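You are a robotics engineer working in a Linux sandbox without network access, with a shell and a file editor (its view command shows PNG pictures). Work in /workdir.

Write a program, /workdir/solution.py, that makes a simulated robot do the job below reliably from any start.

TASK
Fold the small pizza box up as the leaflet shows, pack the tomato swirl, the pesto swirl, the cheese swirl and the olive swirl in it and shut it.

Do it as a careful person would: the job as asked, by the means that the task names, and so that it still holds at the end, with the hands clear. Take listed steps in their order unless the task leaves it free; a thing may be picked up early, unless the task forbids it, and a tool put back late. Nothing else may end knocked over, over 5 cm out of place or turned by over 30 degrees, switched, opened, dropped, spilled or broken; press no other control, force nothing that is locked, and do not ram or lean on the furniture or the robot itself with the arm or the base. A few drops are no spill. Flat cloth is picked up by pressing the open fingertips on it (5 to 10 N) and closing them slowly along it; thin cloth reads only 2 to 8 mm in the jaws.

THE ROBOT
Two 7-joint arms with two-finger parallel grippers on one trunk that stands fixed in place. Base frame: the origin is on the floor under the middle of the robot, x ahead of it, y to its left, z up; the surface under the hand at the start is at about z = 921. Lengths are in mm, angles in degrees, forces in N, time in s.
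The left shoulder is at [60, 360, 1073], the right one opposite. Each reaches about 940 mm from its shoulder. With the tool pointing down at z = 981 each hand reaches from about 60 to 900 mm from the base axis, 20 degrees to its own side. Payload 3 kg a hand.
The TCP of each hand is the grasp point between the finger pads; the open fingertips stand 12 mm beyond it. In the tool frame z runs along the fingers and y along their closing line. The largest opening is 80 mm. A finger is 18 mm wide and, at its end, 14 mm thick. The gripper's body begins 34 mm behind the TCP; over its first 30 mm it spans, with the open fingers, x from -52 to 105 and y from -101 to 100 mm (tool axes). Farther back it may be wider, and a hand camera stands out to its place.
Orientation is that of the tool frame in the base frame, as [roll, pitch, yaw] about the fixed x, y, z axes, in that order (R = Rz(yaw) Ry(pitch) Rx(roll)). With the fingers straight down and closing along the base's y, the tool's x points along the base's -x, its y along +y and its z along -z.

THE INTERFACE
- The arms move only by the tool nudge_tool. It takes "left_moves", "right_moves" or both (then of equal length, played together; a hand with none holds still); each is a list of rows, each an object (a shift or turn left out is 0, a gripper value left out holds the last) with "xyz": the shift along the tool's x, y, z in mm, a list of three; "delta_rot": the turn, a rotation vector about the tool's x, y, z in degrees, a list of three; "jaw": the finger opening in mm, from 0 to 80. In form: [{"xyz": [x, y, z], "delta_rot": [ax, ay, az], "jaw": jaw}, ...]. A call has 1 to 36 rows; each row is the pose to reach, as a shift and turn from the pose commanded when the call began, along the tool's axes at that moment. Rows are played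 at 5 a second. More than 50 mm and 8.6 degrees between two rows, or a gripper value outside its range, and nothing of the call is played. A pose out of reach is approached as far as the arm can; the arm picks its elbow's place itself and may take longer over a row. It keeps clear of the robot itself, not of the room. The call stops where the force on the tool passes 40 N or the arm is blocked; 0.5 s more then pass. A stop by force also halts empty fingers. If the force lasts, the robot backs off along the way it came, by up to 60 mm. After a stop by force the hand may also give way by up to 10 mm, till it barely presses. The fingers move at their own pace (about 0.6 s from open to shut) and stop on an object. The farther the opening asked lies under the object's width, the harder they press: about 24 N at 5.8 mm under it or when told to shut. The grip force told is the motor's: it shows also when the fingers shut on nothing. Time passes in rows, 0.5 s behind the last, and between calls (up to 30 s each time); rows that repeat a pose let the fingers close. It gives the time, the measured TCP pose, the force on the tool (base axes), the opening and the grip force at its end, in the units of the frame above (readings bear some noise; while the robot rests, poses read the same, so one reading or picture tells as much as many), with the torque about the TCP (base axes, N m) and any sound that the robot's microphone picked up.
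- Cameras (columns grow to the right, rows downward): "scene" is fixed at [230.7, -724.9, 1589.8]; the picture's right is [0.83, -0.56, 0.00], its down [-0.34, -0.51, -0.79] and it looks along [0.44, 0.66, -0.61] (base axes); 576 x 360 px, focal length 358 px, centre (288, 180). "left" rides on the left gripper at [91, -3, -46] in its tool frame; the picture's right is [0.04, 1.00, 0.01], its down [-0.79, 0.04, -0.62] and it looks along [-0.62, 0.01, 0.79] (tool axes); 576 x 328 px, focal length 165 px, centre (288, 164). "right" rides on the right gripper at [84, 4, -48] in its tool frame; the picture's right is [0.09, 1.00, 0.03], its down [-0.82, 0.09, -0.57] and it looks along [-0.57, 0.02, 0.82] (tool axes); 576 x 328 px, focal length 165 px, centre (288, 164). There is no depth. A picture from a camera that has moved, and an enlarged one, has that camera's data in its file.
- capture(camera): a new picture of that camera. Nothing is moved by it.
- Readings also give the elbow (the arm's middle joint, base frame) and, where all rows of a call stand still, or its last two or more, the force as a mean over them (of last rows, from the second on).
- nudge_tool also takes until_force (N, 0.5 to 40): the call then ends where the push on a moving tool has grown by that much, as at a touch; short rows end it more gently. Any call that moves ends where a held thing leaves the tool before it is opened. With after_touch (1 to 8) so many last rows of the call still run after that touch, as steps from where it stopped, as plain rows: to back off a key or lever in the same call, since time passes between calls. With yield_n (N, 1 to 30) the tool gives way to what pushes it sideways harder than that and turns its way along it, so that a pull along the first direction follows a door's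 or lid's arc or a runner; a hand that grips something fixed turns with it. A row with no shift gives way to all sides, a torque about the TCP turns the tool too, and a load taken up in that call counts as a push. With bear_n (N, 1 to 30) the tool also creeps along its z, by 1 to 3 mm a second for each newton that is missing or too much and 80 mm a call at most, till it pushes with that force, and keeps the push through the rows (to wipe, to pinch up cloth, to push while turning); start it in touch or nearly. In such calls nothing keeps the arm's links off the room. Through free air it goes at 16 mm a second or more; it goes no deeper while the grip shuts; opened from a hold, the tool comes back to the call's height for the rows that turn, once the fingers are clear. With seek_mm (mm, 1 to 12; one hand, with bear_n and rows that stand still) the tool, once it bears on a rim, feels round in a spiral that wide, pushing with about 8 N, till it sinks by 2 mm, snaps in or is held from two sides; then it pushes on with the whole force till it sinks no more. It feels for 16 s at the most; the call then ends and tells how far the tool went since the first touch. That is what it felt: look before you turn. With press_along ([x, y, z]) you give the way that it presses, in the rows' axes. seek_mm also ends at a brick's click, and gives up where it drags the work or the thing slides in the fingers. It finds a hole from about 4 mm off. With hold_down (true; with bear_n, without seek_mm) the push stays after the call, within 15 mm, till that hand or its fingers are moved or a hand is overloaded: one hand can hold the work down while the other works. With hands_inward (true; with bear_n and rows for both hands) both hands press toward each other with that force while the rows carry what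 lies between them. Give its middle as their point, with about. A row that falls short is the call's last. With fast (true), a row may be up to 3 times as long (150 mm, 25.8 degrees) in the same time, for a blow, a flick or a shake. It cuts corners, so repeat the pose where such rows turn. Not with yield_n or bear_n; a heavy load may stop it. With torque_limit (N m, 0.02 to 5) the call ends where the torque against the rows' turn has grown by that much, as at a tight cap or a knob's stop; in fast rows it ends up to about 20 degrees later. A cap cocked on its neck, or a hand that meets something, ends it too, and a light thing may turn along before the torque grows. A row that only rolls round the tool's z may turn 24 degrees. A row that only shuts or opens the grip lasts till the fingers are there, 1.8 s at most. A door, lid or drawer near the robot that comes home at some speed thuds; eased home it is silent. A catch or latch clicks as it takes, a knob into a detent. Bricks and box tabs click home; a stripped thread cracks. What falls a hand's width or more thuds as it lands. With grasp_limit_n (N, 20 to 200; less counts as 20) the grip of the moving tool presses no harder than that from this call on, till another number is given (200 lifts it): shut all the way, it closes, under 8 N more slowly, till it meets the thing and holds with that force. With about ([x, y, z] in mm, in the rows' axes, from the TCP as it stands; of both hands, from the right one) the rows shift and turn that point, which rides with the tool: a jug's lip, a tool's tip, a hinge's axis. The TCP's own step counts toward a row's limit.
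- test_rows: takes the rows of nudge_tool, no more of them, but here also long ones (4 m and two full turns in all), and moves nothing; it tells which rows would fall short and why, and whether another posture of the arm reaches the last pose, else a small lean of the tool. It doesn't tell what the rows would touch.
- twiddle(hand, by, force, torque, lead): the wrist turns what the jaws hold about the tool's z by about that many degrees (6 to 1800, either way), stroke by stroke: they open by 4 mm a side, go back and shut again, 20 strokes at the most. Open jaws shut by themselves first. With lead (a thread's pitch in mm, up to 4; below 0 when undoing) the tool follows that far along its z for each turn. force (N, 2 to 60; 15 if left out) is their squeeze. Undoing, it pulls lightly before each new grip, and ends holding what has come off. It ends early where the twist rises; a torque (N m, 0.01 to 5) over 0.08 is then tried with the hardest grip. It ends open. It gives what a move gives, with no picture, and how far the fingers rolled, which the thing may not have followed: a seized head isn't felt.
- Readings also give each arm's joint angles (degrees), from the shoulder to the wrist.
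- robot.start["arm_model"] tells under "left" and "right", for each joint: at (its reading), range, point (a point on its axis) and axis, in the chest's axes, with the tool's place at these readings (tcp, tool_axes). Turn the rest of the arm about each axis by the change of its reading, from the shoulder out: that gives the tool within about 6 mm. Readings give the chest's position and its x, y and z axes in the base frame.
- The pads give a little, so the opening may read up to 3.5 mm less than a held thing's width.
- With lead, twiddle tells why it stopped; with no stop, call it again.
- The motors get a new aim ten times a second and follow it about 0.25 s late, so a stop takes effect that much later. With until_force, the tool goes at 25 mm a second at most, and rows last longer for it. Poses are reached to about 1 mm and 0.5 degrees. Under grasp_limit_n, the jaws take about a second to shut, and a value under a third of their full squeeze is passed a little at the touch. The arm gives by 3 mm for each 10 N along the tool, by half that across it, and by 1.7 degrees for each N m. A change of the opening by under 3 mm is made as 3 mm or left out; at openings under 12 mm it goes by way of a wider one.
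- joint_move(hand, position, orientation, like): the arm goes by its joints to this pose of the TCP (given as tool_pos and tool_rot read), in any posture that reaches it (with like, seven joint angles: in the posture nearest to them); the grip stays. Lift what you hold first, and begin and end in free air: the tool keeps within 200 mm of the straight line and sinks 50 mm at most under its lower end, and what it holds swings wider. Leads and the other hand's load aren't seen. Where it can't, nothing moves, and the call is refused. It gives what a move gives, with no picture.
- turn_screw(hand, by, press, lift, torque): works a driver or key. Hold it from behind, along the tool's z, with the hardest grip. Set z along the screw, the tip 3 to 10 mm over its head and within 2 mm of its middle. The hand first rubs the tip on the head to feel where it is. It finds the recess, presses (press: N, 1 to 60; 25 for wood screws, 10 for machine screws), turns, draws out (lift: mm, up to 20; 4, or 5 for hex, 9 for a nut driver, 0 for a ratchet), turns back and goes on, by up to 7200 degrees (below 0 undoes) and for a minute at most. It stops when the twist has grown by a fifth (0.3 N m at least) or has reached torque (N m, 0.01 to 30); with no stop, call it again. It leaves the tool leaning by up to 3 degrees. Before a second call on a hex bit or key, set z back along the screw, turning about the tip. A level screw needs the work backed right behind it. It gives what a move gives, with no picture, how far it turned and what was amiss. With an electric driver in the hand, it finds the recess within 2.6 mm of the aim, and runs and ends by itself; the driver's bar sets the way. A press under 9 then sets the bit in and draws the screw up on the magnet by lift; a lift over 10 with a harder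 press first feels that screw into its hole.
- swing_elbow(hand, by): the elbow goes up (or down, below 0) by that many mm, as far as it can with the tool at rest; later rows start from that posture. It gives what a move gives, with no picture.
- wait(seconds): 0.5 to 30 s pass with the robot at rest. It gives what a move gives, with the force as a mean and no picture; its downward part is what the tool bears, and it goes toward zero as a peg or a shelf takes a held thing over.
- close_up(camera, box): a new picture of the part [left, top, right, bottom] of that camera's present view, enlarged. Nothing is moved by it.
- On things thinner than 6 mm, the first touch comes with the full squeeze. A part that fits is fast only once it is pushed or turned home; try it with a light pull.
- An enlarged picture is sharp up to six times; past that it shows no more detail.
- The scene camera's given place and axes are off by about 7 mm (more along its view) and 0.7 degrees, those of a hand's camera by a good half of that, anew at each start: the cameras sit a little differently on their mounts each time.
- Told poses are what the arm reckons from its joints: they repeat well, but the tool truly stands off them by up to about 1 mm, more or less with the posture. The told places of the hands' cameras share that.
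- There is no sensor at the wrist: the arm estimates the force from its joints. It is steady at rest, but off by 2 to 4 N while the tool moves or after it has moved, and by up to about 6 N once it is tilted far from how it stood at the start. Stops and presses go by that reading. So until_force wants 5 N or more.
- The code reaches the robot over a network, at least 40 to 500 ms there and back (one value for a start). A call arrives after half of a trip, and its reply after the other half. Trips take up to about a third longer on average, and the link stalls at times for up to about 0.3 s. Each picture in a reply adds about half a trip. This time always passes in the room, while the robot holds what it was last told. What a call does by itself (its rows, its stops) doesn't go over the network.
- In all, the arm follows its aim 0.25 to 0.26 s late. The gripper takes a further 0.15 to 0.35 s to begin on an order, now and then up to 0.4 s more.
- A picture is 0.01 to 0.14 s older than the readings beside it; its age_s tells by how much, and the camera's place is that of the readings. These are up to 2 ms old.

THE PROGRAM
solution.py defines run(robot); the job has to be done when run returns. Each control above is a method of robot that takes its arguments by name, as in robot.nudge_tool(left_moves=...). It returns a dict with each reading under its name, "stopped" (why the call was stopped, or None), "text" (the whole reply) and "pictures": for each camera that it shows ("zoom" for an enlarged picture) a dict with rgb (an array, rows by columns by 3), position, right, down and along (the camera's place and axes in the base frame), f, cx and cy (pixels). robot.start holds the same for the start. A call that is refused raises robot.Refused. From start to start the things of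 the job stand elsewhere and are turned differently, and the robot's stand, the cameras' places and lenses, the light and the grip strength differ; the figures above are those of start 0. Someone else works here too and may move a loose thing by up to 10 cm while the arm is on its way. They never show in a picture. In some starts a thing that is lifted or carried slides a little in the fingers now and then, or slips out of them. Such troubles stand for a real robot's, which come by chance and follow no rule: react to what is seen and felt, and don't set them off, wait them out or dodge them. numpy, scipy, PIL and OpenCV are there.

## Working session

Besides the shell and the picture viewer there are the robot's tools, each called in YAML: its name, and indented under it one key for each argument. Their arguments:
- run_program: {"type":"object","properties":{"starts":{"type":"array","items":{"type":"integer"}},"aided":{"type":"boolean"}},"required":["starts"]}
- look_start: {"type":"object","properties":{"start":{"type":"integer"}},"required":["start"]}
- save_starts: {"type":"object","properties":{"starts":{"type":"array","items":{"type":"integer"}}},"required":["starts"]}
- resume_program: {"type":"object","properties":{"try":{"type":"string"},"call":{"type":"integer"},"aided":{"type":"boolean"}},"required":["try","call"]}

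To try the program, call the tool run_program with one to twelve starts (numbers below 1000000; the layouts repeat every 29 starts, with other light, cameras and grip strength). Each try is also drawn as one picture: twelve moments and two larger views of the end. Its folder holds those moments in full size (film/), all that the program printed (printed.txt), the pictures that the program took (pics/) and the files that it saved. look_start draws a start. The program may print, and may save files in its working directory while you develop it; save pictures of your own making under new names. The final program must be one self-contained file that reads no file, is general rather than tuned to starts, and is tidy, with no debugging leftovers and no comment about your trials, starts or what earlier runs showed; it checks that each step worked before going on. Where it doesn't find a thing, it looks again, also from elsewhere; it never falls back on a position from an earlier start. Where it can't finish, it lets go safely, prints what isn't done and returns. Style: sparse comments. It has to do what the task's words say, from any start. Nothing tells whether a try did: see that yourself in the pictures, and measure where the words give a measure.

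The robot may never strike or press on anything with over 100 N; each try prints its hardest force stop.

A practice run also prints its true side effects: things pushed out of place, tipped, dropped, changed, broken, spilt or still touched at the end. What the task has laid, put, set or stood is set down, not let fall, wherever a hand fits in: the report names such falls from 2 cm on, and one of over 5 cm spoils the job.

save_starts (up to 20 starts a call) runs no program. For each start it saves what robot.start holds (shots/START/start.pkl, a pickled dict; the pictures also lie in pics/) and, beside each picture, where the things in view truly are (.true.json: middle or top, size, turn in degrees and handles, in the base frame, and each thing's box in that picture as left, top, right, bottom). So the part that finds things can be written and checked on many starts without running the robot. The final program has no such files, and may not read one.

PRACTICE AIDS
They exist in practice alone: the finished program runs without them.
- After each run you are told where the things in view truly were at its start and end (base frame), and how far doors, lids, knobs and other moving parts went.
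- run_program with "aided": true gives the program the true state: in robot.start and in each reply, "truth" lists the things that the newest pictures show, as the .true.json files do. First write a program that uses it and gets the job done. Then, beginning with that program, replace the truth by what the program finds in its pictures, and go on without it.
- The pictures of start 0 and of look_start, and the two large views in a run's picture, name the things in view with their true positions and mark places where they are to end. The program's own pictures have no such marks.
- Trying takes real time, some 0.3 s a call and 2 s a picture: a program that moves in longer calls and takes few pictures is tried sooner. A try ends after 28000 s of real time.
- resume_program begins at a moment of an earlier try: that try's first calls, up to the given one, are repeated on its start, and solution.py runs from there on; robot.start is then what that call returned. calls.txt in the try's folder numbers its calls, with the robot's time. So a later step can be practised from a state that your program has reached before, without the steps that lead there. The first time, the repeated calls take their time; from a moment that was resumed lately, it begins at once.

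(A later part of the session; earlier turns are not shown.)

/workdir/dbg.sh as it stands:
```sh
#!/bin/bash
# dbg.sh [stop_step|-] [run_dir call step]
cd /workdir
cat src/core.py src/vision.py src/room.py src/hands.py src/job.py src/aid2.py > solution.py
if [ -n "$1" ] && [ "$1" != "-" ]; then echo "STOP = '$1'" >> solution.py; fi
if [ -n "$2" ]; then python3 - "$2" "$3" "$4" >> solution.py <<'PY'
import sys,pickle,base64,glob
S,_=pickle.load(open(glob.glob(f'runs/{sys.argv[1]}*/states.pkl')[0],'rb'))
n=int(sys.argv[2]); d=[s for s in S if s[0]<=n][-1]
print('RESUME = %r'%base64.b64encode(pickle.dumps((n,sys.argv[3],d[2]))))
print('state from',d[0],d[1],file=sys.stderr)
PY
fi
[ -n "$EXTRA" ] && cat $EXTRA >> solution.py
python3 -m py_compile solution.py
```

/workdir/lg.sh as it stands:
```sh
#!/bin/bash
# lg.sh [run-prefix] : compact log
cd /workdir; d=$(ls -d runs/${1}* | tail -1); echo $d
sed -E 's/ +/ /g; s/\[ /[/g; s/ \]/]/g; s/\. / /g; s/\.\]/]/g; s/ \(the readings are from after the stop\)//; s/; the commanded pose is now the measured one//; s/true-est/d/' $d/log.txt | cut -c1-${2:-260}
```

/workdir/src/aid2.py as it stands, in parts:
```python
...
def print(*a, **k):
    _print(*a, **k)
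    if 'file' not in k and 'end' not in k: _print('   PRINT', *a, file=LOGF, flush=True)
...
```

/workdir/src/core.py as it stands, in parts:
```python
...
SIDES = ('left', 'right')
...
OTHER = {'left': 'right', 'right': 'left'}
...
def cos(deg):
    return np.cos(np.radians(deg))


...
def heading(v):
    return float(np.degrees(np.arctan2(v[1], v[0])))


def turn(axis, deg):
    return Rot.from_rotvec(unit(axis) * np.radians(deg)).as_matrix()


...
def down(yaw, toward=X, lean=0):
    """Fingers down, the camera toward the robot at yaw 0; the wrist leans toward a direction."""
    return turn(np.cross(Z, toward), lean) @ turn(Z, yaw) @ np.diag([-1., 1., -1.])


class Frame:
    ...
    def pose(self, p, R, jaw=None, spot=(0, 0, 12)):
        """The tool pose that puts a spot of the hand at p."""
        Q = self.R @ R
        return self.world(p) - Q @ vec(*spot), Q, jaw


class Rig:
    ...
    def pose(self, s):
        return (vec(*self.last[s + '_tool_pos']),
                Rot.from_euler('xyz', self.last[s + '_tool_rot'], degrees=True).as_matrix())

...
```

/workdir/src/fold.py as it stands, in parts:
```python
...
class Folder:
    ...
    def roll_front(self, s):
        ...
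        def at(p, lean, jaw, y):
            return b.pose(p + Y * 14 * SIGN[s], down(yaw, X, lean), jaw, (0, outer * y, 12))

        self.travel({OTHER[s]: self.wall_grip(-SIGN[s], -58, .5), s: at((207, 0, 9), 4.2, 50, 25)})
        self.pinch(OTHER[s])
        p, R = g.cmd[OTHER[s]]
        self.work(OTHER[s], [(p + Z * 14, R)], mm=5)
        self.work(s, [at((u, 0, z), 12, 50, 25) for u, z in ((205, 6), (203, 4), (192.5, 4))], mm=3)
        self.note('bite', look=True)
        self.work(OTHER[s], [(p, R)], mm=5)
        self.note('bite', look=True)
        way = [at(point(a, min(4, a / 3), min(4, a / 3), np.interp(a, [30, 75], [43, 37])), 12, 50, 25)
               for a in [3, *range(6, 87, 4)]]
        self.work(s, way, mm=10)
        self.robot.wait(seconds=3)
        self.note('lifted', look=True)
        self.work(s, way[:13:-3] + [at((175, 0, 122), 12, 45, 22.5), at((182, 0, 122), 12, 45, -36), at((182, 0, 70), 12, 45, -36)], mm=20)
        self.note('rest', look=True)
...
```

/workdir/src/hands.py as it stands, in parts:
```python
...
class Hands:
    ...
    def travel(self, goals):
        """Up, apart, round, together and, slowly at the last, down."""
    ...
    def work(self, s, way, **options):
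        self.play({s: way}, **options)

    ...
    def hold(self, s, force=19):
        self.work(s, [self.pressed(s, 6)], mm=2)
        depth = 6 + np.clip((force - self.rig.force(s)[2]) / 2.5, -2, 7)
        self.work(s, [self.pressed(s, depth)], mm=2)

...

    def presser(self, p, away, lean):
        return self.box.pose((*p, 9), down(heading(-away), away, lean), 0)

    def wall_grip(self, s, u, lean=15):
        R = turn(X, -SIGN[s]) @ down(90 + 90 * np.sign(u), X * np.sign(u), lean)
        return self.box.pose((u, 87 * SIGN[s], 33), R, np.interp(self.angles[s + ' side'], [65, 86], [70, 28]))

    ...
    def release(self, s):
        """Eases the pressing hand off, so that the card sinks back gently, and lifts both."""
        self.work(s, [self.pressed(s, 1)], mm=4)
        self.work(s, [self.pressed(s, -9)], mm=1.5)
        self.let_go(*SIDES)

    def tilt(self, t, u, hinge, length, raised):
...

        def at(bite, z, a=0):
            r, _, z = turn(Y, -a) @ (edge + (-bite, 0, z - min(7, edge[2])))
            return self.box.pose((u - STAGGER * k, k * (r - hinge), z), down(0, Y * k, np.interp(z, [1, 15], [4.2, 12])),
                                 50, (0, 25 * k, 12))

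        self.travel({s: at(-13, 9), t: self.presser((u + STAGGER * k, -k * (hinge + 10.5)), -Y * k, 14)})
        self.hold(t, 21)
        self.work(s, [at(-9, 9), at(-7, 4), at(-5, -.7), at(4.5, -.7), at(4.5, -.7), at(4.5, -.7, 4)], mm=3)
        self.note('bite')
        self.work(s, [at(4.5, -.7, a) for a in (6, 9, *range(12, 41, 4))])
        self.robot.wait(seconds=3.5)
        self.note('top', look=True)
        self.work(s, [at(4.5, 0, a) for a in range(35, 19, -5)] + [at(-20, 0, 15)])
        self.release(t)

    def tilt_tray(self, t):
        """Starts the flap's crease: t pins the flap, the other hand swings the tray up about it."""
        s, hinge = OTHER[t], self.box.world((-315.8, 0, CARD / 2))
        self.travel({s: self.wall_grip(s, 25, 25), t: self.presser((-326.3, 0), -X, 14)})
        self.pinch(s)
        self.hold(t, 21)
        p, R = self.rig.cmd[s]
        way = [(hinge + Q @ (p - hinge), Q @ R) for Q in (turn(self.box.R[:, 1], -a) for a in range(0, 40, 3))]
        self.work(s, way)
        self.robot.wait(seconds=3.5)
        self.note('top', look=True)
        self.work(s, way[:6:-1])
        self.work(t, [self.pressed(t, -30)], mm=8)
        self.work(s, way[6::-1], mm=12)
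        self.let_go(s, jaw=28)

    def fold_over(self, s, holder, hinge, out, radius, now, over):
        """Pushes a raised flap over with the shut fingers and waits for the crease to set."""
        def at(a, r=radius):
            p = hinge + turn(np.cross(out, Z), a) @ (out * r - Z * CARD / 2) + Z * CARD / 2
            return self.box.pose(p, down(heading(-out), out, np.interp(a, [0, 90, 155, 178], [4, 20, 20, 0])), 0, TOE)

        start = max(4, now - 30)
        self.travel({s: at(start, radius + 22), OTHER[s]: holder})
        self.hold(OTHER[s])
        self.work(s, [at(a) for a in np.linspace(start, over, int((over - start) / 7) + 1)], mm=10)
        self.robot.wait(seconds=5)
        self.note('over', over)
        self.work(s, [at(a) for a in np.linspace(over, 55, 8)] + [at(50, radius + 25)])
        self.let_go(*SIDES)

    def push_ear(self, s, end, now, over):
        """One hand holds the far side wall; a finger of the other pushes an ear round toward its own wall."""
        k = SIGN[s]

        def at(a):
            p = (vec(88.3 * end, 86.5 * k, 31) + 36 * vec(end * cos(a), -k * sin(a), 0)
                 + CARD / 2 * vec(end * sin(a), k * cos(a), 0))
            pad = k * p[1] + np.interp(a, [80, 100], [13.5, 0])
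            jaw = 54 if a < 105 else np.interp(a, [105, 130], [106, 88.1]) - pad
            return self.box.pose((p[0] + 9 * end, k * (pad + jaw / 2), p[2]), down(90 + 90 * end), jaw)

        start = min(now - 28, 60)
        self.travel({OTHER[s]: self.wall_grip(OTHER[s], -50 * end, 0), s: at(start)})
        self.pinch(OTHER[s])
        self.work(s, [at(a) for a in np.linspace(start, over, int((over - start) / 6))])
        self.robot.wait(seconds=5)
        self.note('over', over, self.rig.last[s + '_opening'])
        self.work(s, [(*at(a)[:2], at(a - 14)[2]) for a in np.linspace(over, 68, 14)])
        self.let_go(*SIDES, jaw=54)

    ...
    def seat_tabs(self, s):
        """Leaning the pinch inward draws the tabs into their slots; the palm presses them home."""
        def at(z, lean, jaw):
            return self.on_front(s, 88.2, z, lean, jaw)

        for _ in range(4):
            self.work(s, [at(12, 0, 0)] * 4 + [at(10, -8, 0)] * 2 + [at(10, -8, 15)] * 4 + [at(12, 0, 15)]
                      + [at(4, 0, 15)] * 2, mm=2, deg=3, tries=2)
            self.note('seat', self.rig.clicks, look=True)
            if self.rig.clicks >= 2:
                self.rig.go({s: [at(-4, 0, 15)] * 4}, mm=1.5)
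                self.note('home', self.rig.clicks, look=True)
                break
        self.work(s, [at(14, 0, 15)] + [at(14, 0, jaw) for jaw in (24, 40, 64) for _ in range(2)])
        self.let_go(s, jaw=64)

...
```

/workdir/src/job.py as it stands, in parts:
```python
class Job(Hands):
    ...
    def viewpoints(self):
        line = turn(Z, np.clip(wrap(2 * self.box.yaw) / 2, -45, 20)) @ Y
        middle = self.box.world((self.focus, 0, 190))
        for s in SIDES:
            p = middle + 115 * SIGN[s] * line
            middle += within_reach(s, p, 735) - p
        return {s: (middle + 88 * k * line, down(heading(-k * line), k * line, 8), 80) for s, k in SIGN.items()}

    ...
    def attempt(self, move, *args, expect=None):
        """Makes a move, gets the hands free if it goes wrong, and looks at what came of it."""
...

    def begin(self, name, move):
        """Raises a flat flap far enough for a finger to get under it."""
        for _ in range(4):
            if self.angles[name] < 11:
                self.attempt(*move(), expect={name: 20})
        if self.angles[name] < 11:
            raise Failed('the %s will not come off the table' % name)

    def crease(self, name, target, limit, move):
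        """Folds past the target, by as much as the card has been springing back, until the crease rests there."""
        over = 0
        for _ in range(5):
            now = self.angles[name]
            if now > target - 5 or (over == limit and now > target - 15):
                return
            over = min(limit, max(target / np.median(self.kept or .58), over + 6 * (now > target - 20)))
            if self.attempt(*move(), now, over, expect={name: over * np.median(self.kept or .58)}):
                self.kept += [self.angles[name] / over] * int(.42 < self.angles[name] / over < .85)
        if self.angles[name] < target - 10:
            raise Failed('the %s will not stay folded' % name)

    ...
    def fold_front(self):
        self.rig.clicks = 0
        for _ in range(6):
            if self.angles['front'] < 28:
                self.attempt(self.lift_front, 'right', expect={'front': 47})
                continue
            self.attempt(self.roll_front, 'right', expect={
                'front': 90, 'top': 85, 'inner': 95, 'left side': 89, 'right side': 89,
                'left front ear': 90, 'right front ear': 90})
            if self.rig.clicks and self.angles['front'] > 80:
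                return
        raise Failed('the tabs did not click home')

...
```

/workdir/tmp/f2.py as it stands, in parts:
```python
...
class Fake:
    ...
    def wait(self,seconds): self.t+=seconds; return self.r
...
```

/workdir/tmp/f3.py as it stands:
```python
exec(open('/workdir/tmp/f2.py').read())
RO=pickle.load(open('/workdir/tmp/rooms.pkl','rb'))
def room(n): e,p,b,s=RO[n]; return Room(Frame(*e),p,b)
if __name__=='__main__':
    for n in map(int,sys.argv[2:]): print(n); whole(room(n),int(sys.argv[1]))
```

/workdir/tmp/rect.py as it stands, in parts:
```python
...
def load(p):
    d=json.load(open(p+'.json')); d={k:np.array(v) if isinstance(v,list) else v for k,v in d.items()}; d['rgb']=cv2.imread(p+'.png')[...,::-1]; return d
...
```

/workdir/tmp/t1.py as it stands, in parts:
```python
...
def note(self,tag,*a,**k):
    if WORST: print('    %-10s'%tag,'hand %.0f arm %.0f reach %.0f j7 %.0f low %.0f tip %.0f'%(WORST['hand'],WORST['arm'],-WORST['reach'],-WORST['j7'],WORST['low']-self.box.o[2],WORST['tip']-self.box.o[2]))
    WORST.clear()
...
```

```bash
cd /workdir && python3 - <<'E'
p='src/hands.py'; s=open(p).read()
s=s.replace("self.wall_grip(OTHER[s], -50 * end, 0)","self.wall_grip(OTHER[s], -55 * end, 28)")
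a=s.index("        def at(bite, z, a=0):"); b=s.index("    def tilt_tray")
s=s[:a]+'''        def at(bite, z, a=0):
            r, _, z = turn(Y, -a) @ (edge + (-bite, 0, z - min(7, edge[2])))
            lean = np.interp(z, [1, 15, 150], [4.2, 12, 36])
            return self.box.pose((u, k * (r - hinge), z), down(0, Y * k, lean), 50, (0, 25 * k, 12))

        way = [at(np.interp(a, [20, 40], [4.5, 9]), -.7, a) for a in (6, 9, *range(12, 53, 4))]
        self.travel({s: at(-13, 9), t: self.presser((u, -k * (hinge + 10.5)), -Y * k, 14, 11 * k)})
        self.hold(t, 21)
        self.work(s, [at(-9, 9), at(-7, 4), at(-5, -.7), at(4.5, -.7), at(4.5, -.7), at(4.5, -.7, 4)], mm=3)
        self.note('bite')
        self.work(s, way)
        self.robot.wait(seconds=3.5)
        self.note('top', look=True)
        self.work(s, way[:4:-1] + [at(-20, 0, 18)])
        self.release(t)

'''+s[b:]
s=s.replace('''    def presser(self, p, away, lean):
        return self.box.pose((*p, 9), down(heading(-away), away, lean), 0)''','''    def presser(self, p, away, lean, forward=0):
        return self.box.pose((*p, 11), turn(Y, forward) @ down(heading(-away), away, lean), 0)''')
s=s.replace("for a in range(0, 40, 3))]","for a in range(0, 49, 3))]")
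open(p,'w').write(s)
E
DETAIL=36 python3 tmp/f3.py 1 1; python3 tmp/f3.py 0 0 12 20 26; ./dbg.sh fold_lid 068_start1 255 fold_lid
```

```text
1
       ['play', 'work', 'push_ear', 'fake_attempt'] ['left'] 26 27 gap 25 spheres 35 [2, 10] [572. -32. 964.] [370. -85. 965.]
       ['play', 'work', 'push_ear', 'fake_attempt'] ['left'] 0 14 gap 25 spheres 35 [2, 10] [572. -32. 964.] [370. -85. 965.]
       ['play', 'work', 'push_ear', 'fake_attempt'] ['right'] 26 31 gap 21 spheres 21 [2, 10] [570. -15. 965.] [368. -68. 964.]
       ['play', 'work', 'push_ear', 'fake_attempt'] ['right'] 3 14 gap 21 spheres 21 [2, 10] [570. -15. 965.] [369. -69. 964.]
       ['play', 'work', 'roll_front', 'fake_attempt'] ['right'] 53 54 gap 32 spheres 44 [12, 0] [398.   2. 975.] [ 526. -108.  947.]
       ['play', 'work', 'roll_front', 'fake_attempt'] ['right'] 0 6 gap 35 spheres 46 [12, 0] [398.   2. 975.] [ 529. -110.  947.]
       ['fly', 'roll_front', 'fake_attempt', 'fold_front'] ['left'] 0 9 gap 24 spheres 39 [12, 0] [ 398.    2. 1008.] [ 533. -113.  949.]
       ['play', 'work', 'tilt', 'fake_attempt'] ['right'] 12 13 gap 26 spheres 89 [0, 12] [453. 122. 927.] [ 368.   34. 1101.]
       ['play', 'work', 'tilt', 'fake_attempt'] ['right'] 0 9 gap 26 spheres 89 [0, 12] [453. 122. 927.] [ 368.   34. 1101.]
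    tilt left side hand 68 arm 57 reach 525 j7 117 near 363 t 34
    tilt right side hand 70 arm 66 reach 533 j7 53 near 378 t 34
    fold_over left side hand 30 arm 48 reach 525 j7 52 near 424 t 24
    fold_over right side hand 30 arm 48 reach 525 j7 45 near 370 t 24
    push_ear left front ear hand 76 arm 25 reach 649 j7 149 near 346 t 31
    push_ear right front ear hand 76 arm 66 reach 525 j7 85 near 358 t 30
    push_ear left back ear hand 76 arm 66 reach 525 j7 78 near 378 t 31
    push_ear right back ear hand 76 arm 21 reach 690 j7 146 near 290 t 32
    lift_front front hand 52 arm 66 reach 546 j7 53 near 371 t 31
    roll_front front hand 35 arm 24 reach 552 j7 56 near 291 t 58
    carry  hand 76 arm 46 reach 540 j7 67 near 286 t 19
    tilt left wing hand 51 arm 26 reach 497 j7 143 near 327 t 34
    tilt right wing hand 51 arm 46 reach 497 j7 72 near 338 t 35
    tilt_tray flap hand 76 arm 46 reach 497 j7 72 near 325 t 36
    fold_over flap hand 44 arm 40 reach 497 j7 75 near 290 t 30
    fold_over left wing hand 26 arm 46 reach 497 j7 66 near 421 t 25
    fold_over right wing hand 26 arm 46 reach 497 j7 56 near 376 t 25
    carry  hand 76 arm 40 reach 574 j7 71 near 304 t 18
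    swing_lid back hand 11 arm 40 reach 691 j7 78 near 350 t 70
0
    push_ear left front ear arm 23 
    push_ear right back ear arm 12 
    roll_front front arm 27 
    tilt left wing arm 16 
    carry  arm 30 
    swing_lid back arm 30 
12
    push_ear left front ear arm 21 
    push_ear right back ear arm 7 
    roll_front front arm 29 
    tilt left wing arm 26 
    carry  arm 28 
    swing_lid back arm 28 
20
    push_ear left front ear arm 27 
    push_ear right back ear arm 28 reach 732 near 244 
    roll_front front arm 19 
    fold_over flap arm 27 
    swing_lid back reach 729 
26
    push_ear left front ear arm 25 
    push_ear right back ear arm 21 
    roll_front front arm 24 
    tilt left wing arm 18 state from 255 tilt
```

```bash
cd /workdir && python3 - <<'E'
p='src/hands.py'; s=open(p).read()
s=s.replace("-55 * end, 28)","-55 * end, 20)")
s=s.replace("""            return self.box.pose((u, k * (r - hinge), z), down(0, Y * k, lean), 50, (0, 25 * k, 12))""","""            R = turn(Y, -k * a / 3) @ down(0, Y * k, lean)
            return self.box.pose((u, k * (r - hinge), z), R, 50, (0, 25 * k, 12))""")
s=s.replace("self.presser((u, -k * (hinge + 10.5)), -Y * k, 14, 11 * k)","self.presser((u + 15 * k, -k * (hinge + 10.5)), -Y * k, 14, 11 * k)")
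open(p,'w').write(s)
E
python3 tmp/f3.py 0 1 0 12 20 26; ./dbg.sh fold_lid 068_start1 255 fold_lid
```

```text
1
    push_ear left front ear arm 7 
    push_ear right back ear arm 10 
    roll_front front arm 24 
0
    push_ear left front ear arm 3 
    push_ear right back ear arm 2 
    roll_front front arm 27 
    tilt left wing arm 29 
    carry  arm 30 
    swing_lid back arm 30 
12
    push_ear left front ear arm 2 
    push_ear right back ear arm -1 
    roll_front front arm 29 
    carry  arm 28 
    swing_lid back arm 28 
20
    push_ear left front ear arm 13 
    push_ear right back ear arm 20 near 244 
    roll_front front arm 19 
    fold_over flap arm 27 
    swing_lid back reach 729 
26
    push_ear left front ear arm 7 
    push_ear right back ear arm 10 
    roll_front front arm 24 state from 255 tilt
```

resume_program:
  try: "068_start1"
  call: 255
  aided: true

```text
start 1: the program ran to its end; ended at 850 s after 117 calls; force stops 1, the hardest at 40 N; side effects: none; picture: runs/073_start1/film.png
truly, at the start (base frame, mm): small pizza box middle [556.0, -290.0, 927.0], turned -44.0 degrees; tomato swirl middle [664.0, 213.0, 951.0], turned -161.0 degrees; small pizza box inside top [557.0, -289.0, 929.0], turned -44.0 degrees; pesto swirl middle [732.0, 266.0, 951.0], turned 15.0 degrees; cheese swirl middle [648.0, 313.0, 951.0], turned 91.0 degrees; olive swirl middle [705.0, 378.0, 951.0], turned 15.0 degrees; small serving board middle [693.0, 294.0, 932.0], turned -153.0 degrees; small pizza box back wall middle [638.0, -206.0, 927.0], turned to -0.0 degrees (shut 90.0, open 0.0); small pizza box right side middle [636.0, -369.0, 927.0], turned to 0.0 degrees (shut 90.0, open 0.0); small pizza box right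 back ear middle [717.0, -285.0, 927.0], turned to 0.0 degrees (shut 90.0, open 0.0); small pizza box left side middle [475.0, -212.0, 927.0], turned to 0.0 degrees (shut 90.0, open 0.0); small pizza box left back ear middle [557.0, -129.0, 927.0], turned to 0.0 degrees (shut 90.0, open 0.0); small pizza box front wall middle [474.0, -374.0, 927.0], turned to -0.0 degrees (shut 90.0, open 0.0); small pizza box right front ear middle [554.0, -453.0, 927.0], turned to -0.0 degrees (shut 90.0, open 0.0); small pizza box lid middle [716.0, -126.0, 927.0], turned to 0.0 degrees (shut 90.0, open 0.0); pop-up socket tower middle [637.0, -544.0, 990.0], slid to 160.0 (shut 0.0, open -6.0)
truly, at the end (base frame, mm): small pizza box middle [568.0, -114.0, 927.0], turned 52.0 degrees; tomato swirl middle [664.0, 213.0, 951.0], turned -161.0 degrees; small pizza box inside top [567.0, -113.0, 929.0], turned 52.0 degrees; pesto swirl middle [732.0, 266.0, 951.0], turned 15.0 degrees; cheese swirl middle [648.0, 313.0, 951.0], turned 91.0 degrees; olive swirl middle [705.0, 378.0, 951.0], turned 15.0 degrees; small pizza box right lid wing middle [433.0, 91.0, 947.0], turned to 95.3 degrees (shut 90.0, open 0.0); small pizza box left lid wing middle [336.0, -35.0, 947.0], turned to 97.2 degrees (shut 90.0, open 0.0); small pizza box right back ear middle [537.0, -17.0, 953.0], turned to 96.7 degrees (shut 90.0, open 0.0); small pizza box left back ear middle [465.0, -108.0, 953.0], turned to 94.2 degrees (shut 90.0, open 0.0); small pizza box lid middle [387.0, 25.0, 927.0], turned to 0.0 degrees (shut 90.0, open 0.0); small pizza box back wall middle [476.0, -43.0, 927.0], turned to -0.0 degrees (shut 90.0, open 0.0); small pizza box lid flap middle [314.0, 82.0, 947.0], turned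 to 73.9 degrees (shut 90.0, open 0.0); small pizza box right side middle [621.0, -46.0, 953.0], turned to 90.4 degrees (shut 90.0, open 0.0); small pizza box left side middle [515.0, -183.0, 953.0], turned to 89.3 degrees (shut 90.0, open 0.0); small pizza box wall top middle [639.0, -168.0, 978.0], turned to 91.1 degrees (shut 90.0, open 0.0)
truly, parts that move: small pizza box back wall turns from 90 (shut) to 0 (open) degrees: -0 at the start, -1.8 to 0.5 on the way, -0 at the end; small pizza box right side turns from 90 (shut) to 0 (open) degrees: 0 at the start, 0 to 90.4 on the way, 90.4 at the end; small pizza box right back ear turns from 90 (shut) to 0 (open) degrees: 0 at the start, 0 to 97.7 on the way, 96.7 at the end; small pizza box left side turns from 90 (shut) to 0 (open) degrees: 0 at the start, 0 to 90.7 on the way, 89.3 at the end; small pizza box left back ear turns from 90 (shut) to 0 (open) degrees: 0 at the start, 0 to 95.2 on the way, 94.2 at the end; small pizza box front wall turns from 90 (shut) to 0 (open) degrees: -0 at the start, -0 to 89.5 on the way, 89.4 at the end; small pizza box right front ear turns from 90 (shut) to 0 (open) degrees: -0 at the start, -0 to -0 on the way, -0 at the end; small pizza box lid turns from 90 (shut) to 0 (open) degrees: 0 at the start, -1 to 1.9 on the way, 0 at the end
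fold_lid 255 590; A move failed: a hand was stopped
The box is folded, packed and shut.
```

```bash
cd /workdir && ./lg.sh
```

```text
runs/073_start1
255 590 ==== fold_lid
255 590 >> tilt left -244 82 42 0 left wing
257 elbow right [-19 -64 67 149 63 71 54] [25 -26 30 154 18 42 86] [-26.9, -355.0, 1387.8]
257 ! None right hand out of reach, approached as far as the arm can: row 1
261 605 bite | l [-258.9 94.2 5.5] F [-4 6 17] j0.0 | r [-243.3 -97.8 16.9] F [3 -4 1] j50.2
264 612 top | l [-258.8 94.1 5.5] F [-2 5 17] j0.0 | d [1.2 2.5 -0.2] 0.3 ls 90 lbe 98 rs 91 rbe 95
271 624 SEEN 0.99 [561.5 -119.7 926.2] -44.6 d [0.7 0.6 -0.2] 0.1 top 79/91 *lw -1/0
271 624 >> tilt left -244 82 42 0 left wing
276 638 bite | l [-258.1 95.3 5.5] F [-3 4 19] j0.0 | r [-244.2 -97.5 16.3] F [4 -9 4] j50.6
279 645 top | l [-258 96.3 5.9] F [-2 7 19] j0.0 | d [1.7 27.5 -0.2] 0.6 tilt 42 ls 90 lbe 98 lw 41 rs 91 rbe 95 rw 44
286 657 SEEN 0.86 [565.1 -118.4 926.2] -44.0 d [0.6 0.6 -0.2] 0.1 top 79/91 *lw 13/15 rw 0/22
286 657 >> tilt right -244 82 42 13 right wing
291 671 bite | l [-244.2 94.4 22.1] F [0 1 0] j50.2 | r [-228.5 -93.1 4.9] F [2 -4 20] j0.0
294 679 top | r [-228.5 -93.4 6.2] F [2 -6 25] j0.0 | d [1.5 -28.2 -0.2] -0.2 tilt 49 inner 88 ls 90 lbe 98 lw 24 rs 91 rbe 95 rw 45
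301 690 SEEN 0.96 [566.3 -115.2 926.2] -43.2 d [0.5 0.5 -0.2] 0.2 top 79/91 *rw 15/16
301 690 >> tilt_tray left flap
303 elbow left [4 -45 43 163 43 47 -31] [29 -37 17 165 16 37 -12] [-60.9, 399.2, 1373.9]
303 ! None left hand out of reach, approached as far as the arm can: row 1
310 711 top | l [-325.4 0.6 5] F [0 -1 19] j0.0 | d [-103.2 -2.1 167.8] -0.2 tilt 48 front 89 top 91 inner 88 back -2 lid 2 flap 48 lw 20 rs 89 rbe 94 rw 16
318 727 SEEN 0.96 [564.4 -115.1 926.2] -43.3 d [0.5 0.4 -0.2] 0.3 top 79/91 *flap 21/21
318 727 >> fold_over left 34 21 123 flap
324 748 over 122.7 | l [-307.7 0.1 29.1] F [-1 1 4] j0.0 | r [-188.1 1.1 3.5] F [4 -4 20] j0.0
329 756 SEEN 0.95 [565.9 -115.4 926.2] -43.3 d [0.8 0.9 -0.2] 0.4 top 79/91 *flap 64/66
329 756 >> fold_over left 34 64 129 flap
335 776 over 128.7 | l [-304.9 0.2 26.4] F [-3 -2 4] j0.0 | r [-190.3 -0.7 3.6] F [3 -5 19] j0.0
340 785 SEEN 0.96 [566.1 -115.4 926.2] -43.3 d [0.6 0.6 -0.2] 0.4 top 79/91 *flap 72/74
340 785 >> fold_over left 34 19 166 left wing
345 ! stopped in row 16 (right hand): the force on the tool passed its limit at 40 N
 PRINT A move failed: a hand was stopped
346 796 failed | l [-278.6 98.5 31.1] F [-0 1 2] j0.0 | r [-210.3 -42.5 4] F [1 1 2] j10.0 | d [-0.7 -2.8 -0.2] 5.0 inner 88 flap 74 ls 90 lbe 97 lw 37 rs 89 rbe 94 rw 16
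350 802 SEEN 0.96 [564.6 -117.4 926.2] -38.6 d [0.5 -0.1 -0.2] 0.1 top 79/91 *lw 34/37 rs 94/89 rw 12/16
350 802 >> fold_over left 34 34 166 left wing
356 820 over 166.4 | l [-278.1 58.1 12] F [0 3 4] j0.0 | r [-208.7 -41.3 3.8] F [4 -5 19] j0.0
361 826 SEEN 0.96 [564 -117.4 926.2] -38.5 d [0.8 0.2 -0.2] 0.1 top 79/91 *lw 93/95
361 826 >> fold_over right 34 16 170 right wing
367 844 over 169.8 | l [-277.7 43.9 3.9] F [-3 3 18] j0.0 | r [-209.5 -57.2 9.9] F [1 -1 7] j0.0
372 850 SEEN 0.97 [567.7 -114.6 926.2] -37.8 d [0.5 0.6 -0.2] 0.4 top 79/91 *rw 95/97
 PRINT The box is folded, packed and shut.
```

```bash
cd /workdir && python3 - <<'E'
p='src/hands.py'; s=open(p).read()
s=s.replace('''        def at(a, r=radius):
            p = hinge +''','''        def at(a, gap=0):
            r = gap + np.interp(a, [4, 45], [max(radius, (radius + 7) * cos(now)), radius])
            p = hinge +''')
s=s.replace("at(start, radius + 22)","at(start, 20)").replace("at(50, radius + 25)","at(50, 25)")
s=s.replace("[20, 40], [4.5, 9])","[20, 45], [6, 8])").replace("at(4.5, -.7), at(4.5, -.7), at(4.5, -.7, 4)]","at(6, -.7), at(6, -.7), at(6, -.7, 4)]")
s=s.replace("""        self.note('bite')
        self.work(s, way)""","""        self.note('bite', look=True)
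        self.work(s, way)""")
open(p,'w').write(s)
p='src/job.py'; s=open(p).read()
s=s.replace('''    def begin(self, name, move):''','''    def begin(self, name, move, *also):''')
s=s.replace("self.attempt(*move(), expect={name: 20})","self.attempt(*move(), expect={name: 18, **{other: self.angles[other] + 5 for other in also}})")
s=s.replace('''        for s in SIDES:
            self.begin(s + ' side', lambda: (self.tilt, s, 0, 86.5, 51, self.angles[OTHER[s] + ' side']))
''','''        self.begin_pair(' side', 0, 86.5, 51)
''')
s=s.replace('''        for s in SIDES:
            self.begin(s + ' wing', lambda: (self.tilt, s, -244, 82.2, 42.3, self.angles[OTHER[s] + ' wing']))
''','''        self.begin_pair(' wing', -244, 82.2, 42.3)
''')
s=s.replace('''    def crease(self, name''','''    def begin_pair(self, part, *where):
        for s, t in OTHER.items():
            self.begin(s + part, lambda: (self.tilt, s, *where, self.angles[t + part]), t + part)

    def crease(self, name''')
s=s.replace('''        for _ in range(4):
            if self.angles[name] < 11:''','''        for _ in range(6):
            if self.angles[name] < 11:''')
open(p,'w').write(s)
E
./dbg.sh pack 073_start1 372 pack
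```

```text
state from 372 end fold_lid
```

resume_program:
  try: "073_start1"
  call: 372
  aided: true

```text
start 1: the program ran to its end; ended at 1185 s after 235 calls; force stops 1, the hardest at 40 N; side effects: swirl olive was dropped, not set down; swirl pesto was dropped, not set down; pesto swirl was let fall 12 cm into its place; olive swirl was let fall 12 cm into its place; picture: runs/074_start1/film.png
truly, at the start (base frame, mm): small pizza box middle [556.0, -290.0, 927.0], turned -44.0 degrees; tomato swirl middle [664.0, 213.0, 951.0], turned -161.0 degrees; small pizza box inside top [557.0, -289.0, 929.0], turned -44.0 degrees; pesto swirl middle [732.0, 266.0, 951.0], turned 15.0 degrees; cheese swirl middle [648.0, 313.0, 951.0], turned 91.0 degrees; olive swirl middle [705.0, 378.0, 951.0], turned 15.0 degrees; small serving board middle [693.0, 294.0, 932.0], turned -153.0 degrees; small pizza box back wall middle [638.0, -206.0, 927.0], turned to -0.0 degrees (shut 90.0, open 0.0); small pizza box right side middle [636.0, -369.0, 927.0], turned to 0.0 degrees (shut 90.0, open 0.0); small pizza box right back ear middle [717.0, -285.0, 927.0], turned to 0.0 degrees (shut 90.0, open 0.0); small pizza box left side middle [475.0, -212.0, 927.0], turned to 0.0 degrees (shut 90.0, open 0.0); small pizza box left back ear middle [557.0, -129.0, 927.0], turned to 0.0 degrees (shut 90.0, open 0.0); small pizza box front wall middle [474.0, -374.0, 927.0], turned to -0.0 degrees (shut 90.0, open 0.0); small pizza box right front ear middle [554.0, -453.0, 927.0], turned to -0.0 degrees (shut 90.0, open 0.0); small pizza box lid middle [716.0, -126.0, 927.0], turned to 0.0 degrees (shut 90.0, open 0.0); pop-up socket tower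 middle [637.0, -544.0, 990.0], slid to 160.0 (shut 0.0, open -6.0)
truly, at the end (base frame, mm): small pizza box middle [568.0, -114.0, 927.0], turned 52.0 degrees; tomato swirl middle [574.0, -155.0, 941.0], turned -140.0 degrees; small pizza box inside top [567.0, -113.0, 929.0], turned 52.0 degrees; pesto swirl middle [532.0, -120.0, 941.0], turned 75.0 degrees; cheese swirl middle [611.0, -109.0, 941.0], turned 102.0 degrees; olive swirl middle [568.0, -76.0, 941.0], turned 10.0 degrees; small serving board middle [693.0, 294.0, 932.0], turned -153.0 degrees; pop-up socket tower middle [637.0, -544.0, 990.0], slid to 160.0 (shut 0.0, open -6.0); small pizza box left side middle [515.0, -183.0, 953.0], turned to 89.3 degrees (shut 90.0, open 0.0); box leaflet middle [960.0, 184.0, 1058.0], turned -101.0 degrees; small pizza box wall top middle [639.0, -168.0, 978.0], turned to 91.1 degrees (shut 90.0, open 0.0); small pizza box left back ear middle [465.0, -108.0, 953.0], turned to 94.2 degrees (shut 90.0, open 0.0); small pizza box front wall middle [641.0, -170.0, 953.0], turned to 89.4 degrees (shut 90.0, open 0.0); small pizza box inner wall middle [636.0, -166.0, 953.0], turned to 88.1 degrees (shut 90.0, open 0.0); small pizza box right lid wing middle [433.0, 91.0, 947.0], turned to 95.3 degrees (shut 90.0, open 0.0)
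truly, parts that move: small pizza box back wall turns from 90 (shut) to 0 (open) degrees: -0 at the start, -1.8 to 0.5 on the way, 0 at the end; small pizza box right side turns from 90 (shut) to 0 (open) degrees: 0 at the start, 0 to 90.4 on the way, 90.4 at the end; small pizza box right back ear turns from 90 (shut) to 0 (open) degrees: 0 at the start, 0 to 97.7 on the way, 96.7 at the end; small pizza box left side turns from 90 (shut) to 0 (open) degrees: 0 at the start, 0 to 90.7 on the way, 89.3 at the end; small pizza box left back ear turns from 90 (shut) to 0 (open) degrees: 0 at the start, 0 to 95.2 on the way, 94.2 at the end; small pizza box front wall turns from 90 (shut) to 0 (open) degrees: -0 at the start, -0 to 89.5 on the way, 89.4 at the end; small pizza box right front ear turns from 90 (shut) to 0 (open) degrees: -0 at the start, -0 to 89.6 on the way, 89.6 at the end; small pizza box lid turns from 90 (shut) to 0 (open) degrees: 0 at the start, -1 to 1.9 on the way, -0 at the end
pack 372 850; A swirl has left the fingers.
A swirl has left the fingers.
Stopped: not all four swirls are in the box. Not done: packing the swirls, shutting the lid.
```

```bash
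cd /workdir && ./lg.sh "" 400
```

```text
runs/074_start1
372 850 ==== pack
374 elbow right [24 -36 -29 136 -17 78 -42] [-4 -31 -7 136 -4 75 -54] [-35.1, -363.1, 1385.1]
374 ! None right hand out of reach, approached as far as the arm can: row 1
377 859 swirls [648.5 313.8 940.5 50.7 26.1 100 100] [664.8 214.3 939.8 50.8 25.6 90.7 100] [732.9 266.3 940 50.7 26 100 100] [707 378.6 938.5 51.4 25.5 100 79.5]
379 861 hover [664.6 214.3 940.9 50 26.2] [88.4 100 100] | l [-125.9 319.6 90.8] F [-1 1 -0] j80.0
382 867 grip 44.4 1.5 | l [-125.7 319.3 23.2] F [-1 2 1] j44.4
386 872 SEEN 0.87 [568.7 -114.6 926.2] -38.0 d [-0.4 -0.1 -0.2] 0.5 top 79/91 inner 96/88
388 875 set | l [29.4 -28.9 13] F [-1 2 0] j44.4 | d [-0.4 -0.1 -0.2] 0.5 front 89 top 91 inner 88 ls 90 lbe 97 rs 89 rfe 90 rbe 94
393 884 swirls [575.7 -154.6 925.5 48.9 25.2 73 55]
397 890 swirls [648.8 313.8 940.3 50.8 26 100 100] [574.3 -134.4 940 51.2 26.4 74.1 0] [733.4 266.3 939.4 50.7 26.2 100 100] [707.2 378.6 938.6 51.4 25.4 100 88.6]
399 892 hover [733.5 266.4 939.8 50.7 26.5] [100 100 100] | l [-105.7 402.4 90.3] F [-1 1 0] j80.0
402 ! stopped in row 4 (left hand): the held thing left the tool
403 897 grip 43.2 2.5 | l [-104.7 401.8 22.1] F [0 -1 1] j43.2
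 PRINT A swirl has left the fingers.
407 ! None heard: thud
410 909 swirls [574.5 -155 928.8 49.6 25.5 70.3 62.5] [531.8 -104.1 932.8 46 25.5 60 63.2]
414 914 swirls [648.2 313.8 941.2 50.6 26.1 100 100] [575.5 -135.4 939.6 48.7 26.2 58.6 0] [706.5 378.2 939.3 51.2 25.3 100 84.1]
416 918 hover [531.7 -104.4 930.9 46.1 26.2] [57.5 65.8 69.6] | l [-36.1 -14.2 83.4] F [-1 -1 2] j80.0
419 924 grip 41.0 3.4 | l [-35.7 -15.3 13.6] F [0 1 1] j41.0
423 929 SEEN 0.85 [569 -115.1 926.2] -38.0 d [-0.9 0.2 -0.2] 0.5 top 79/91 inner 96/88
425 932 set | l [-29.7 -29.9 13.3] F [0 2 1] j41.0 | d [-0.9 0.2 -0.2] 0.5 front 89 top 91 inner 88 ls 90 lbe 97 rs 89 rfe 90 rbe 94
430 940 swirls [573.3 -153.7 931.5 50.9 25.3 52.5 62.5] [532.3 -116 929.5 47.6 26 57.5 50]
434 946 swirls [648.3 313.6 941.1 50.6 26.1 100 100] [574.7 -135.4 940.4 51.3 25.9 64.3 0] [706.5 378.1 939.1 51.1 25.4 97.7 86.4]
436 948 hover [648.2 313.5 940.4 50.6 26.2] [100 100 100] | l [-201.9 386.6 91.6] F [0 -0 2] j80.0
439 ! stopped in row 2 (left hand): the held thing left the tool
440 954 grip 43.6 1.7 | l [-201.1 387.2 23] F [-0 1 -0] j43.6
444 960 SEEN 0.94 [569.9 -114.5 926.2] -37.8 d [-1.2 -0.9 -0.2] 0.4 top 79/91 inner 96/88
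446 962 set | l [29.2 29.3 13.6] F [1 -1 3] j43.6 | d [-1.2 -0.9 -0.2] 0.4 front 89 top 91 inner 88 ls 90 lbe 97 rs 89 rfe 90 rbe 94
451 971 swirls [611.7 -108.6 927.2 48.7 25.6 72.5 76.2] [533.5 -115.4 930.5 47.5 25.6 57.5 57.9] [573.3 -154.7 924.7 47.7 25.3 50 51.4]
455 977 swirls [571.5 -131.6 941.3 52.1 25.8 48 0] [706.9 378.2 938.8 51 25.7 100 84.1]
457 979 hover [706.6 378 939 50.7 26.8] [100 81.8 100] | l [-194 473.4 90] F [-2 1 0] j79.6
460 ! stopped in row 5 (left hand): the held thing left the tool
461 984 grip 44.8 1.2 | l [-193.6 472.8 21.6] F [-1 1 1] j44.8
 PRINT A swirl has left the fingers.
465 ! None heard: thud
468 996 swirls [612.4 -108.4 927.1 48.1 25.9 71.8 78.9] [576.6 -157.2 922.7 49.2 25.3 66.7 50] [532.4 -114.3 937.1 45.8 26 58.5 52.6]
472 1002 swirls [587.1 -139.3 939.8 49.8 24 40 0]
476 1006 swirls [608.1 -99.2 937.2 46.6 24.8 26.9 81.1] [531.5 -116.7 930.1 49.7 24.9 70.6 81.8] [388.4 -54.7 928.3 55 25 35.4 0]
480 1011 swirls [526.8 -110.1 940.1 53.8 26.1 60 20]
484 1017 swirls
488 1023 swirls [612.5 -108.4 927 47.9 25.8 72.5 68.3] [574.5 -155 925.5 47.3 25.1 55.9 45.9] [531.7 -115 931.9 47.3 26.1 55 47.4]
492 1029 swirls [569.6 -141.5 943.2 52 25.2 58.3 0]
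496 1034 swirls [611.8 -108.7 927.3 50 24.2 50 73.7] [531.3 -107.5 939.7 45.8 25.7 61.1 85.5]
500 1039 swirls [527.3 -110.2 939.7 54.4 26.2 55 15]
504 1044 swirls
508 1050 swirls [613.2 -108.7 926.2 48.2 25.6 72.5 78] [576.4 -158.8 923.7 50.7 25.4 54.1 52.5] [532.6 -114.7 938.8 44.7 25.2 63.4 60.5]
512 1056 swirls [569.6 -141.5 943.8 52.2 25.3 56.5 0]
516 1061 swirls [612.6 -110.6 926 50.2 24.2 50 78.9] [530.9 -118.2 929.6 49.7 25.2 61.1 80.4] [387.7 -54.8 928.6 55 25 37.8 0]
520 1066 swirls [528 -111.4 939.2 54.3 26.1 55 20]
524 1071 swirls
528 1077 swirls [613.7 -109.1 924.9 49.5 25.3 65 76.2] [575.1 -156 925 47.2 25.2 63.6 48.6] [533.6 -115 938.5 45.3 25.6 60 65.8]
532 1083 swirls [574.4 -141.8 943.1 53.2 24.9 60 0]
536 1088 swirls [612 -109.1 926.5 50.2 24.2 30.8 78.9] [530.8 -117.3 929.6 49.1 25.3 58.3 74.5]
540 1093 swirls [526.9 -110.5 939.8 53.9 26.1 55 20]
544 elbow left [45 29 -61 92 26 75 2] [31 21 -42 93 15 72 9] [236.1, 317.9, 1345.0]
544 ! None left hand out of reach, approached as far as the arm can: row 1
545 1100 swirls
549 1106 swirls [613.1 -109.1 925.6 48.3 25.8 72.5 73.7] [576.3 -157.3 925.7 47.6 24.8 74.2 51.4] [532.8 -114.6 939.7 44.4 25 68.3 57.9]
553 1111 swirls [576.8 -142 941.1 50.3 24.8 52 0]
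557 1116 swirls [531.2 -117.5 929.9 49.6 25.1 57.1 80.4] [607 -98.5 939.2 46 24.8 42.3 75.7] [388.4 -55 928.4 55 24.9 31.9 0]
561 1121 swirls [527.4 -110.3 939.7 54.5 26.1 65 20]
565 1127 swirls
569 1133 swirls [612.3 -106.5 928.9 49.4 25.2 80 76.2] [574.8 -154.3 924.6 48.3 25.2 60 35.1] [532.6 -114.4 937.9 45.3 25.7 62.5 68.4]
573 1138 swirls [575.5 -141.8 942.2 51.7 25 52 0]
577 1144 swirls [612.4 -107.9 928.3 49.2 24.4 53.8 75.7] [531.4 -117.3 930.4 49.7 24.7 64.7 80.4] [376.7 -70.5 942 53.1 25.5 36.4 0]
581 1148 swirls [528.2 -109.8 939.5 54.4 26.1 65 15]
585 1154 swirls
589 1160 swirls [612.3 -107.8 927.4 48.8 25.5 75 70.7] [575.7 -156.6 925.5 48.9 24.8 75.8 35.1] [531 -117.3 933 43.4 25.7 70.7 44.7]
593 1166 swirls [576.9 -141.8 940.9 50.8 24.7 61.5 0]
597 1171 swirls [611.7 -108.6 927.7 49.3 24.3 53.8 81.6] [530.8 -118 929.6 49.4 24.9 58.8 81.5] [386.8 -56.7 927.3 54.5 24.9 34 0]
601 1176 swirls [526.6 -109.5 940.5 54 26.1 70 20]
605 elbow left [46 30 -63 92 27 75 2] [36 23 -48 93 18 72 7] [236.9, 308.0, 1342.0]
605 ! None left hand out of reach, approached as far as the arm can: row 1
606 1183 swirls
606 1183 FAILED not all four swirls are in the box
 PRINT Stopped: not all four swirls are in the box Not done: packing the swirls, shutting the lid.
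```

```bash
cd /workdir && ls runs/074_start1/pics/*.png | head -60 | xargs -n1 basename | tr '\n' ' '; python3 - <<'E'
import pickle
S,sh=pickle.load(open('runs/074_start1/states.pkl','rb'))
print([(n,c) for n,c,*_ in sh][:60])
E
```

```text
427_right.png 430_left.png 432_left.png 434_left.png 441_left.png 442_right.png 444_scene.png 447_left.png 449_left.png 451_left.png 453_left.png 455_left.png 462_left.png 464_left.png 466_left.png 468_left.png 470_left.png 472_left.png 479_left.png 480_right.png 482_scene.png 485_left.png 487_left.png 489_left.png 491_left.png 493_left.png 500_left.png 501_right.png 503_scene.png 506_left.png 508_left.png 510_left.png 512_left.png 514_left.png 521_left.png 523_left.png 525_left.png 527_left.png 529_left.png 531_left.png 533_left.png 535_left.png 537_left.png 540_left.png 542_left.png 544_left.png 546_left.png 548_left.png 550_left.png 552_left.png 554_left.png 556_left.png 558_left.png 560_left.png 562_left.png 564_left.png 566_left.png 568_left.png 570_left.png 572_left.png [(375, 'left'), (377, 'left'), (379, 'left'), (385, 'left'), (386, 'right'), (388, 'scene'), (391, 'left'), (393, 'left'), (395, 'left'), (397, 'left'), (399, 'left'), (406, 'left'), (408, 'left'), (410, 'left'), (412, 'left'), (414, 'left'), (416, 'left'), (422, 'left'), (423, 'right'), (425, 'scene'), (428, 'left'), (430, 'left'), (432, 'left'), (434, 'left'), (436, 'left'), (443, 'left'), (444, 'right'), (446, 'scene'), (449, 'left'), (451, 'left'), (453, 'left'), (455, 'left'), (457, 'left'), (464, 'left'), (466, 'left'), (468, 'left'), (470, 'left'), (472, 'left'), (474, 'left'), (476, 'left'), (478, 'left'), (480, 'left'), (482, 'left'), (484, 'left'), (486, 'left'), (488, 'left'), (490, 'left'), (492, 'left'), (494, 'left'), (496, 'left'), (498, 'left'),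 (500, 'left'), (502, 'left'), (504, 'left'), (506, 'left'), (508, 'left'), (510, 'left'), (512, 'left'), (514, 'left'), (516, 'left')]
```

```bash
cd /workdir && cat > tmp/mont.py <<'E'
import sys,glob
from PIL import Image
d=sorted(glob.glob(f'/workdir/runs/{sys.argv[1]}*'))[-1]
fs=[glob.glob(f'{d}/pics/{n}_*.png')[0] for n in sys.argv[2:]]
c=2 if len(fs)<=4 else 3
im=Image.new('RGB',(576*c,360*((len(fs)+c-1)//c)))
for i,f in enumerate(fs): im.paste(Image.open(f),(576*(i%c),360*(i//c)))
im.save('/workdir/tmp/v.png')
E
python3 tmp/mont.py 074 430 462 463 521 523 525
```

```text
Traceback (most recent call last):
  File "/workdir/tmp/mont.py", line 4, in <module>
    fs=[glob.glob(f'{d}/pics/{n}_*.png')[0] for n in sys.argv[2:]]
        ~~~~~~~~~~~~~~~~~~~~~~~~~~~~~~~~^^^
IndexError: list index out of range
```

View /workdir/tmp/v.png

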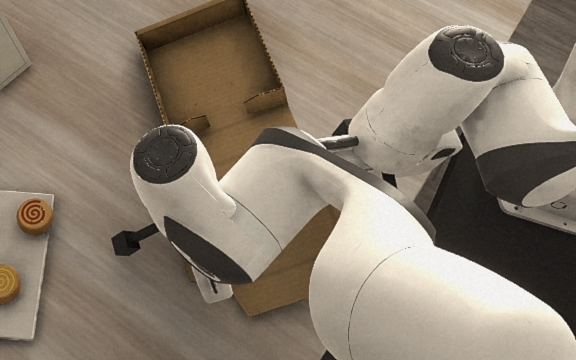

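```bash
cd /workdir && python3 tmp/mont.py 074 430 462 501 521 523 525
```

```text
(no output)
```

View /workdir/tmp/v.png

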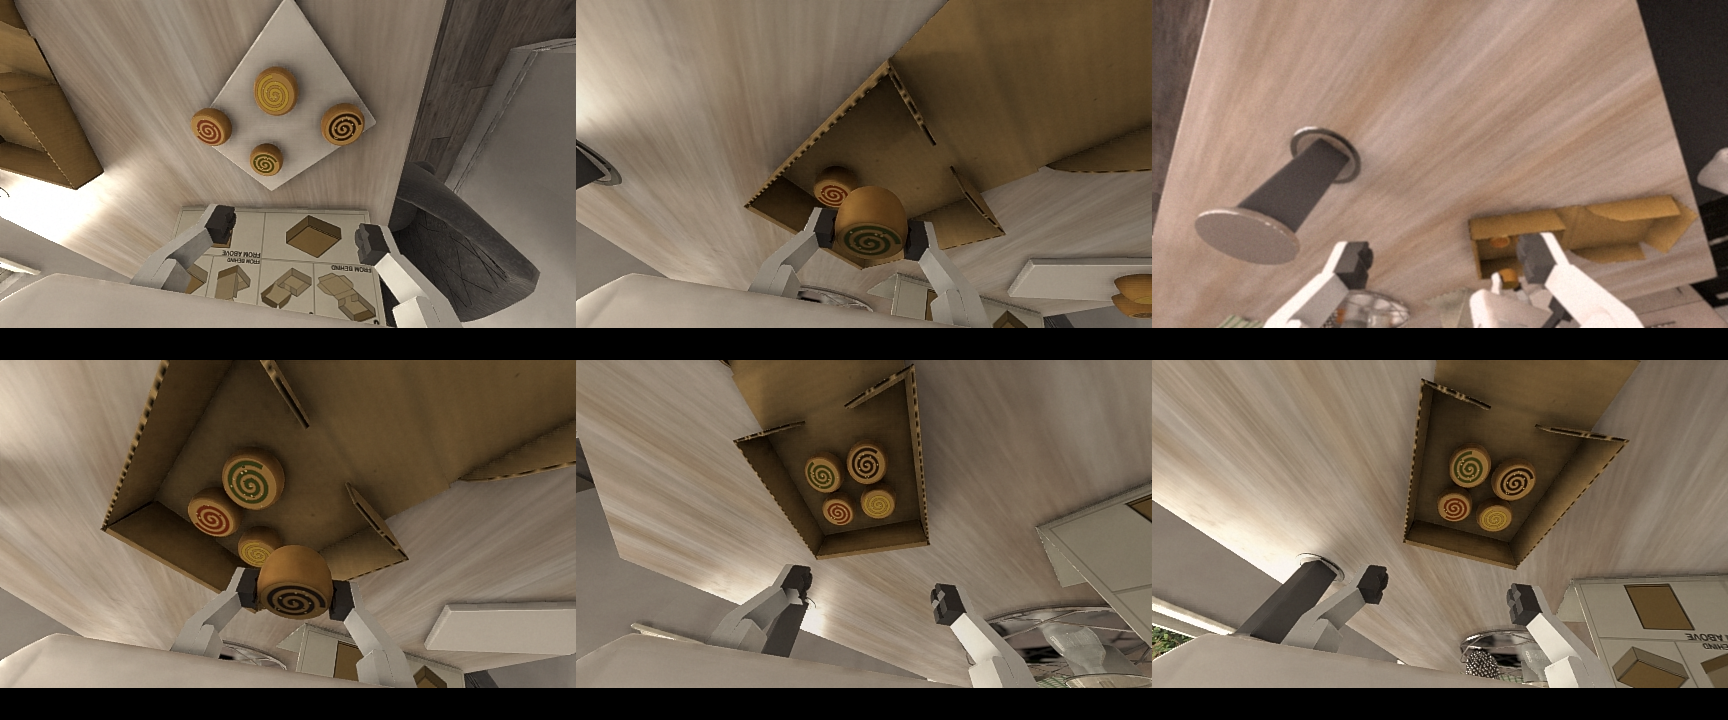

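```bash
cd /workdir && cat > tmp/c2.py <<'E'
import sys,glob,cv2,numpy as np
from PIL import Image
d='/workdir/runs/074_start1'
rows=[]
for n in (430,521,523):
    a=np.array(Image.open(glob.glob(f'{d}/pics/{n}_*.png')[0]).convert('RGB')).astype(np.float32); a=cv2.GaussianBlur(a,(0,0),.8)[:,100:460]
    R,G,B=a.transpose(2,0,1)
    k=cv2.getStructuringElement(cv2.MORPH_ELLIPSE,(7,7))
    f1=(R-1.18*B)*2.2; f2=(R-1.09*G)*4.5; f3=cv2.morphologyEx(f1,cv2.MORPH_CLOSE,k); f4=np.log((R+10)/(B+10))*200
    rows.append(np.hstack([f1,f2,f3,f4]))
Image.fromarray(np.clip(np.vstack(rows),0,255).astype(np.uint8)).save('/workdir/tmp/v.png')
E
python3 tmp/c2.py
```

```text
(no output)
```

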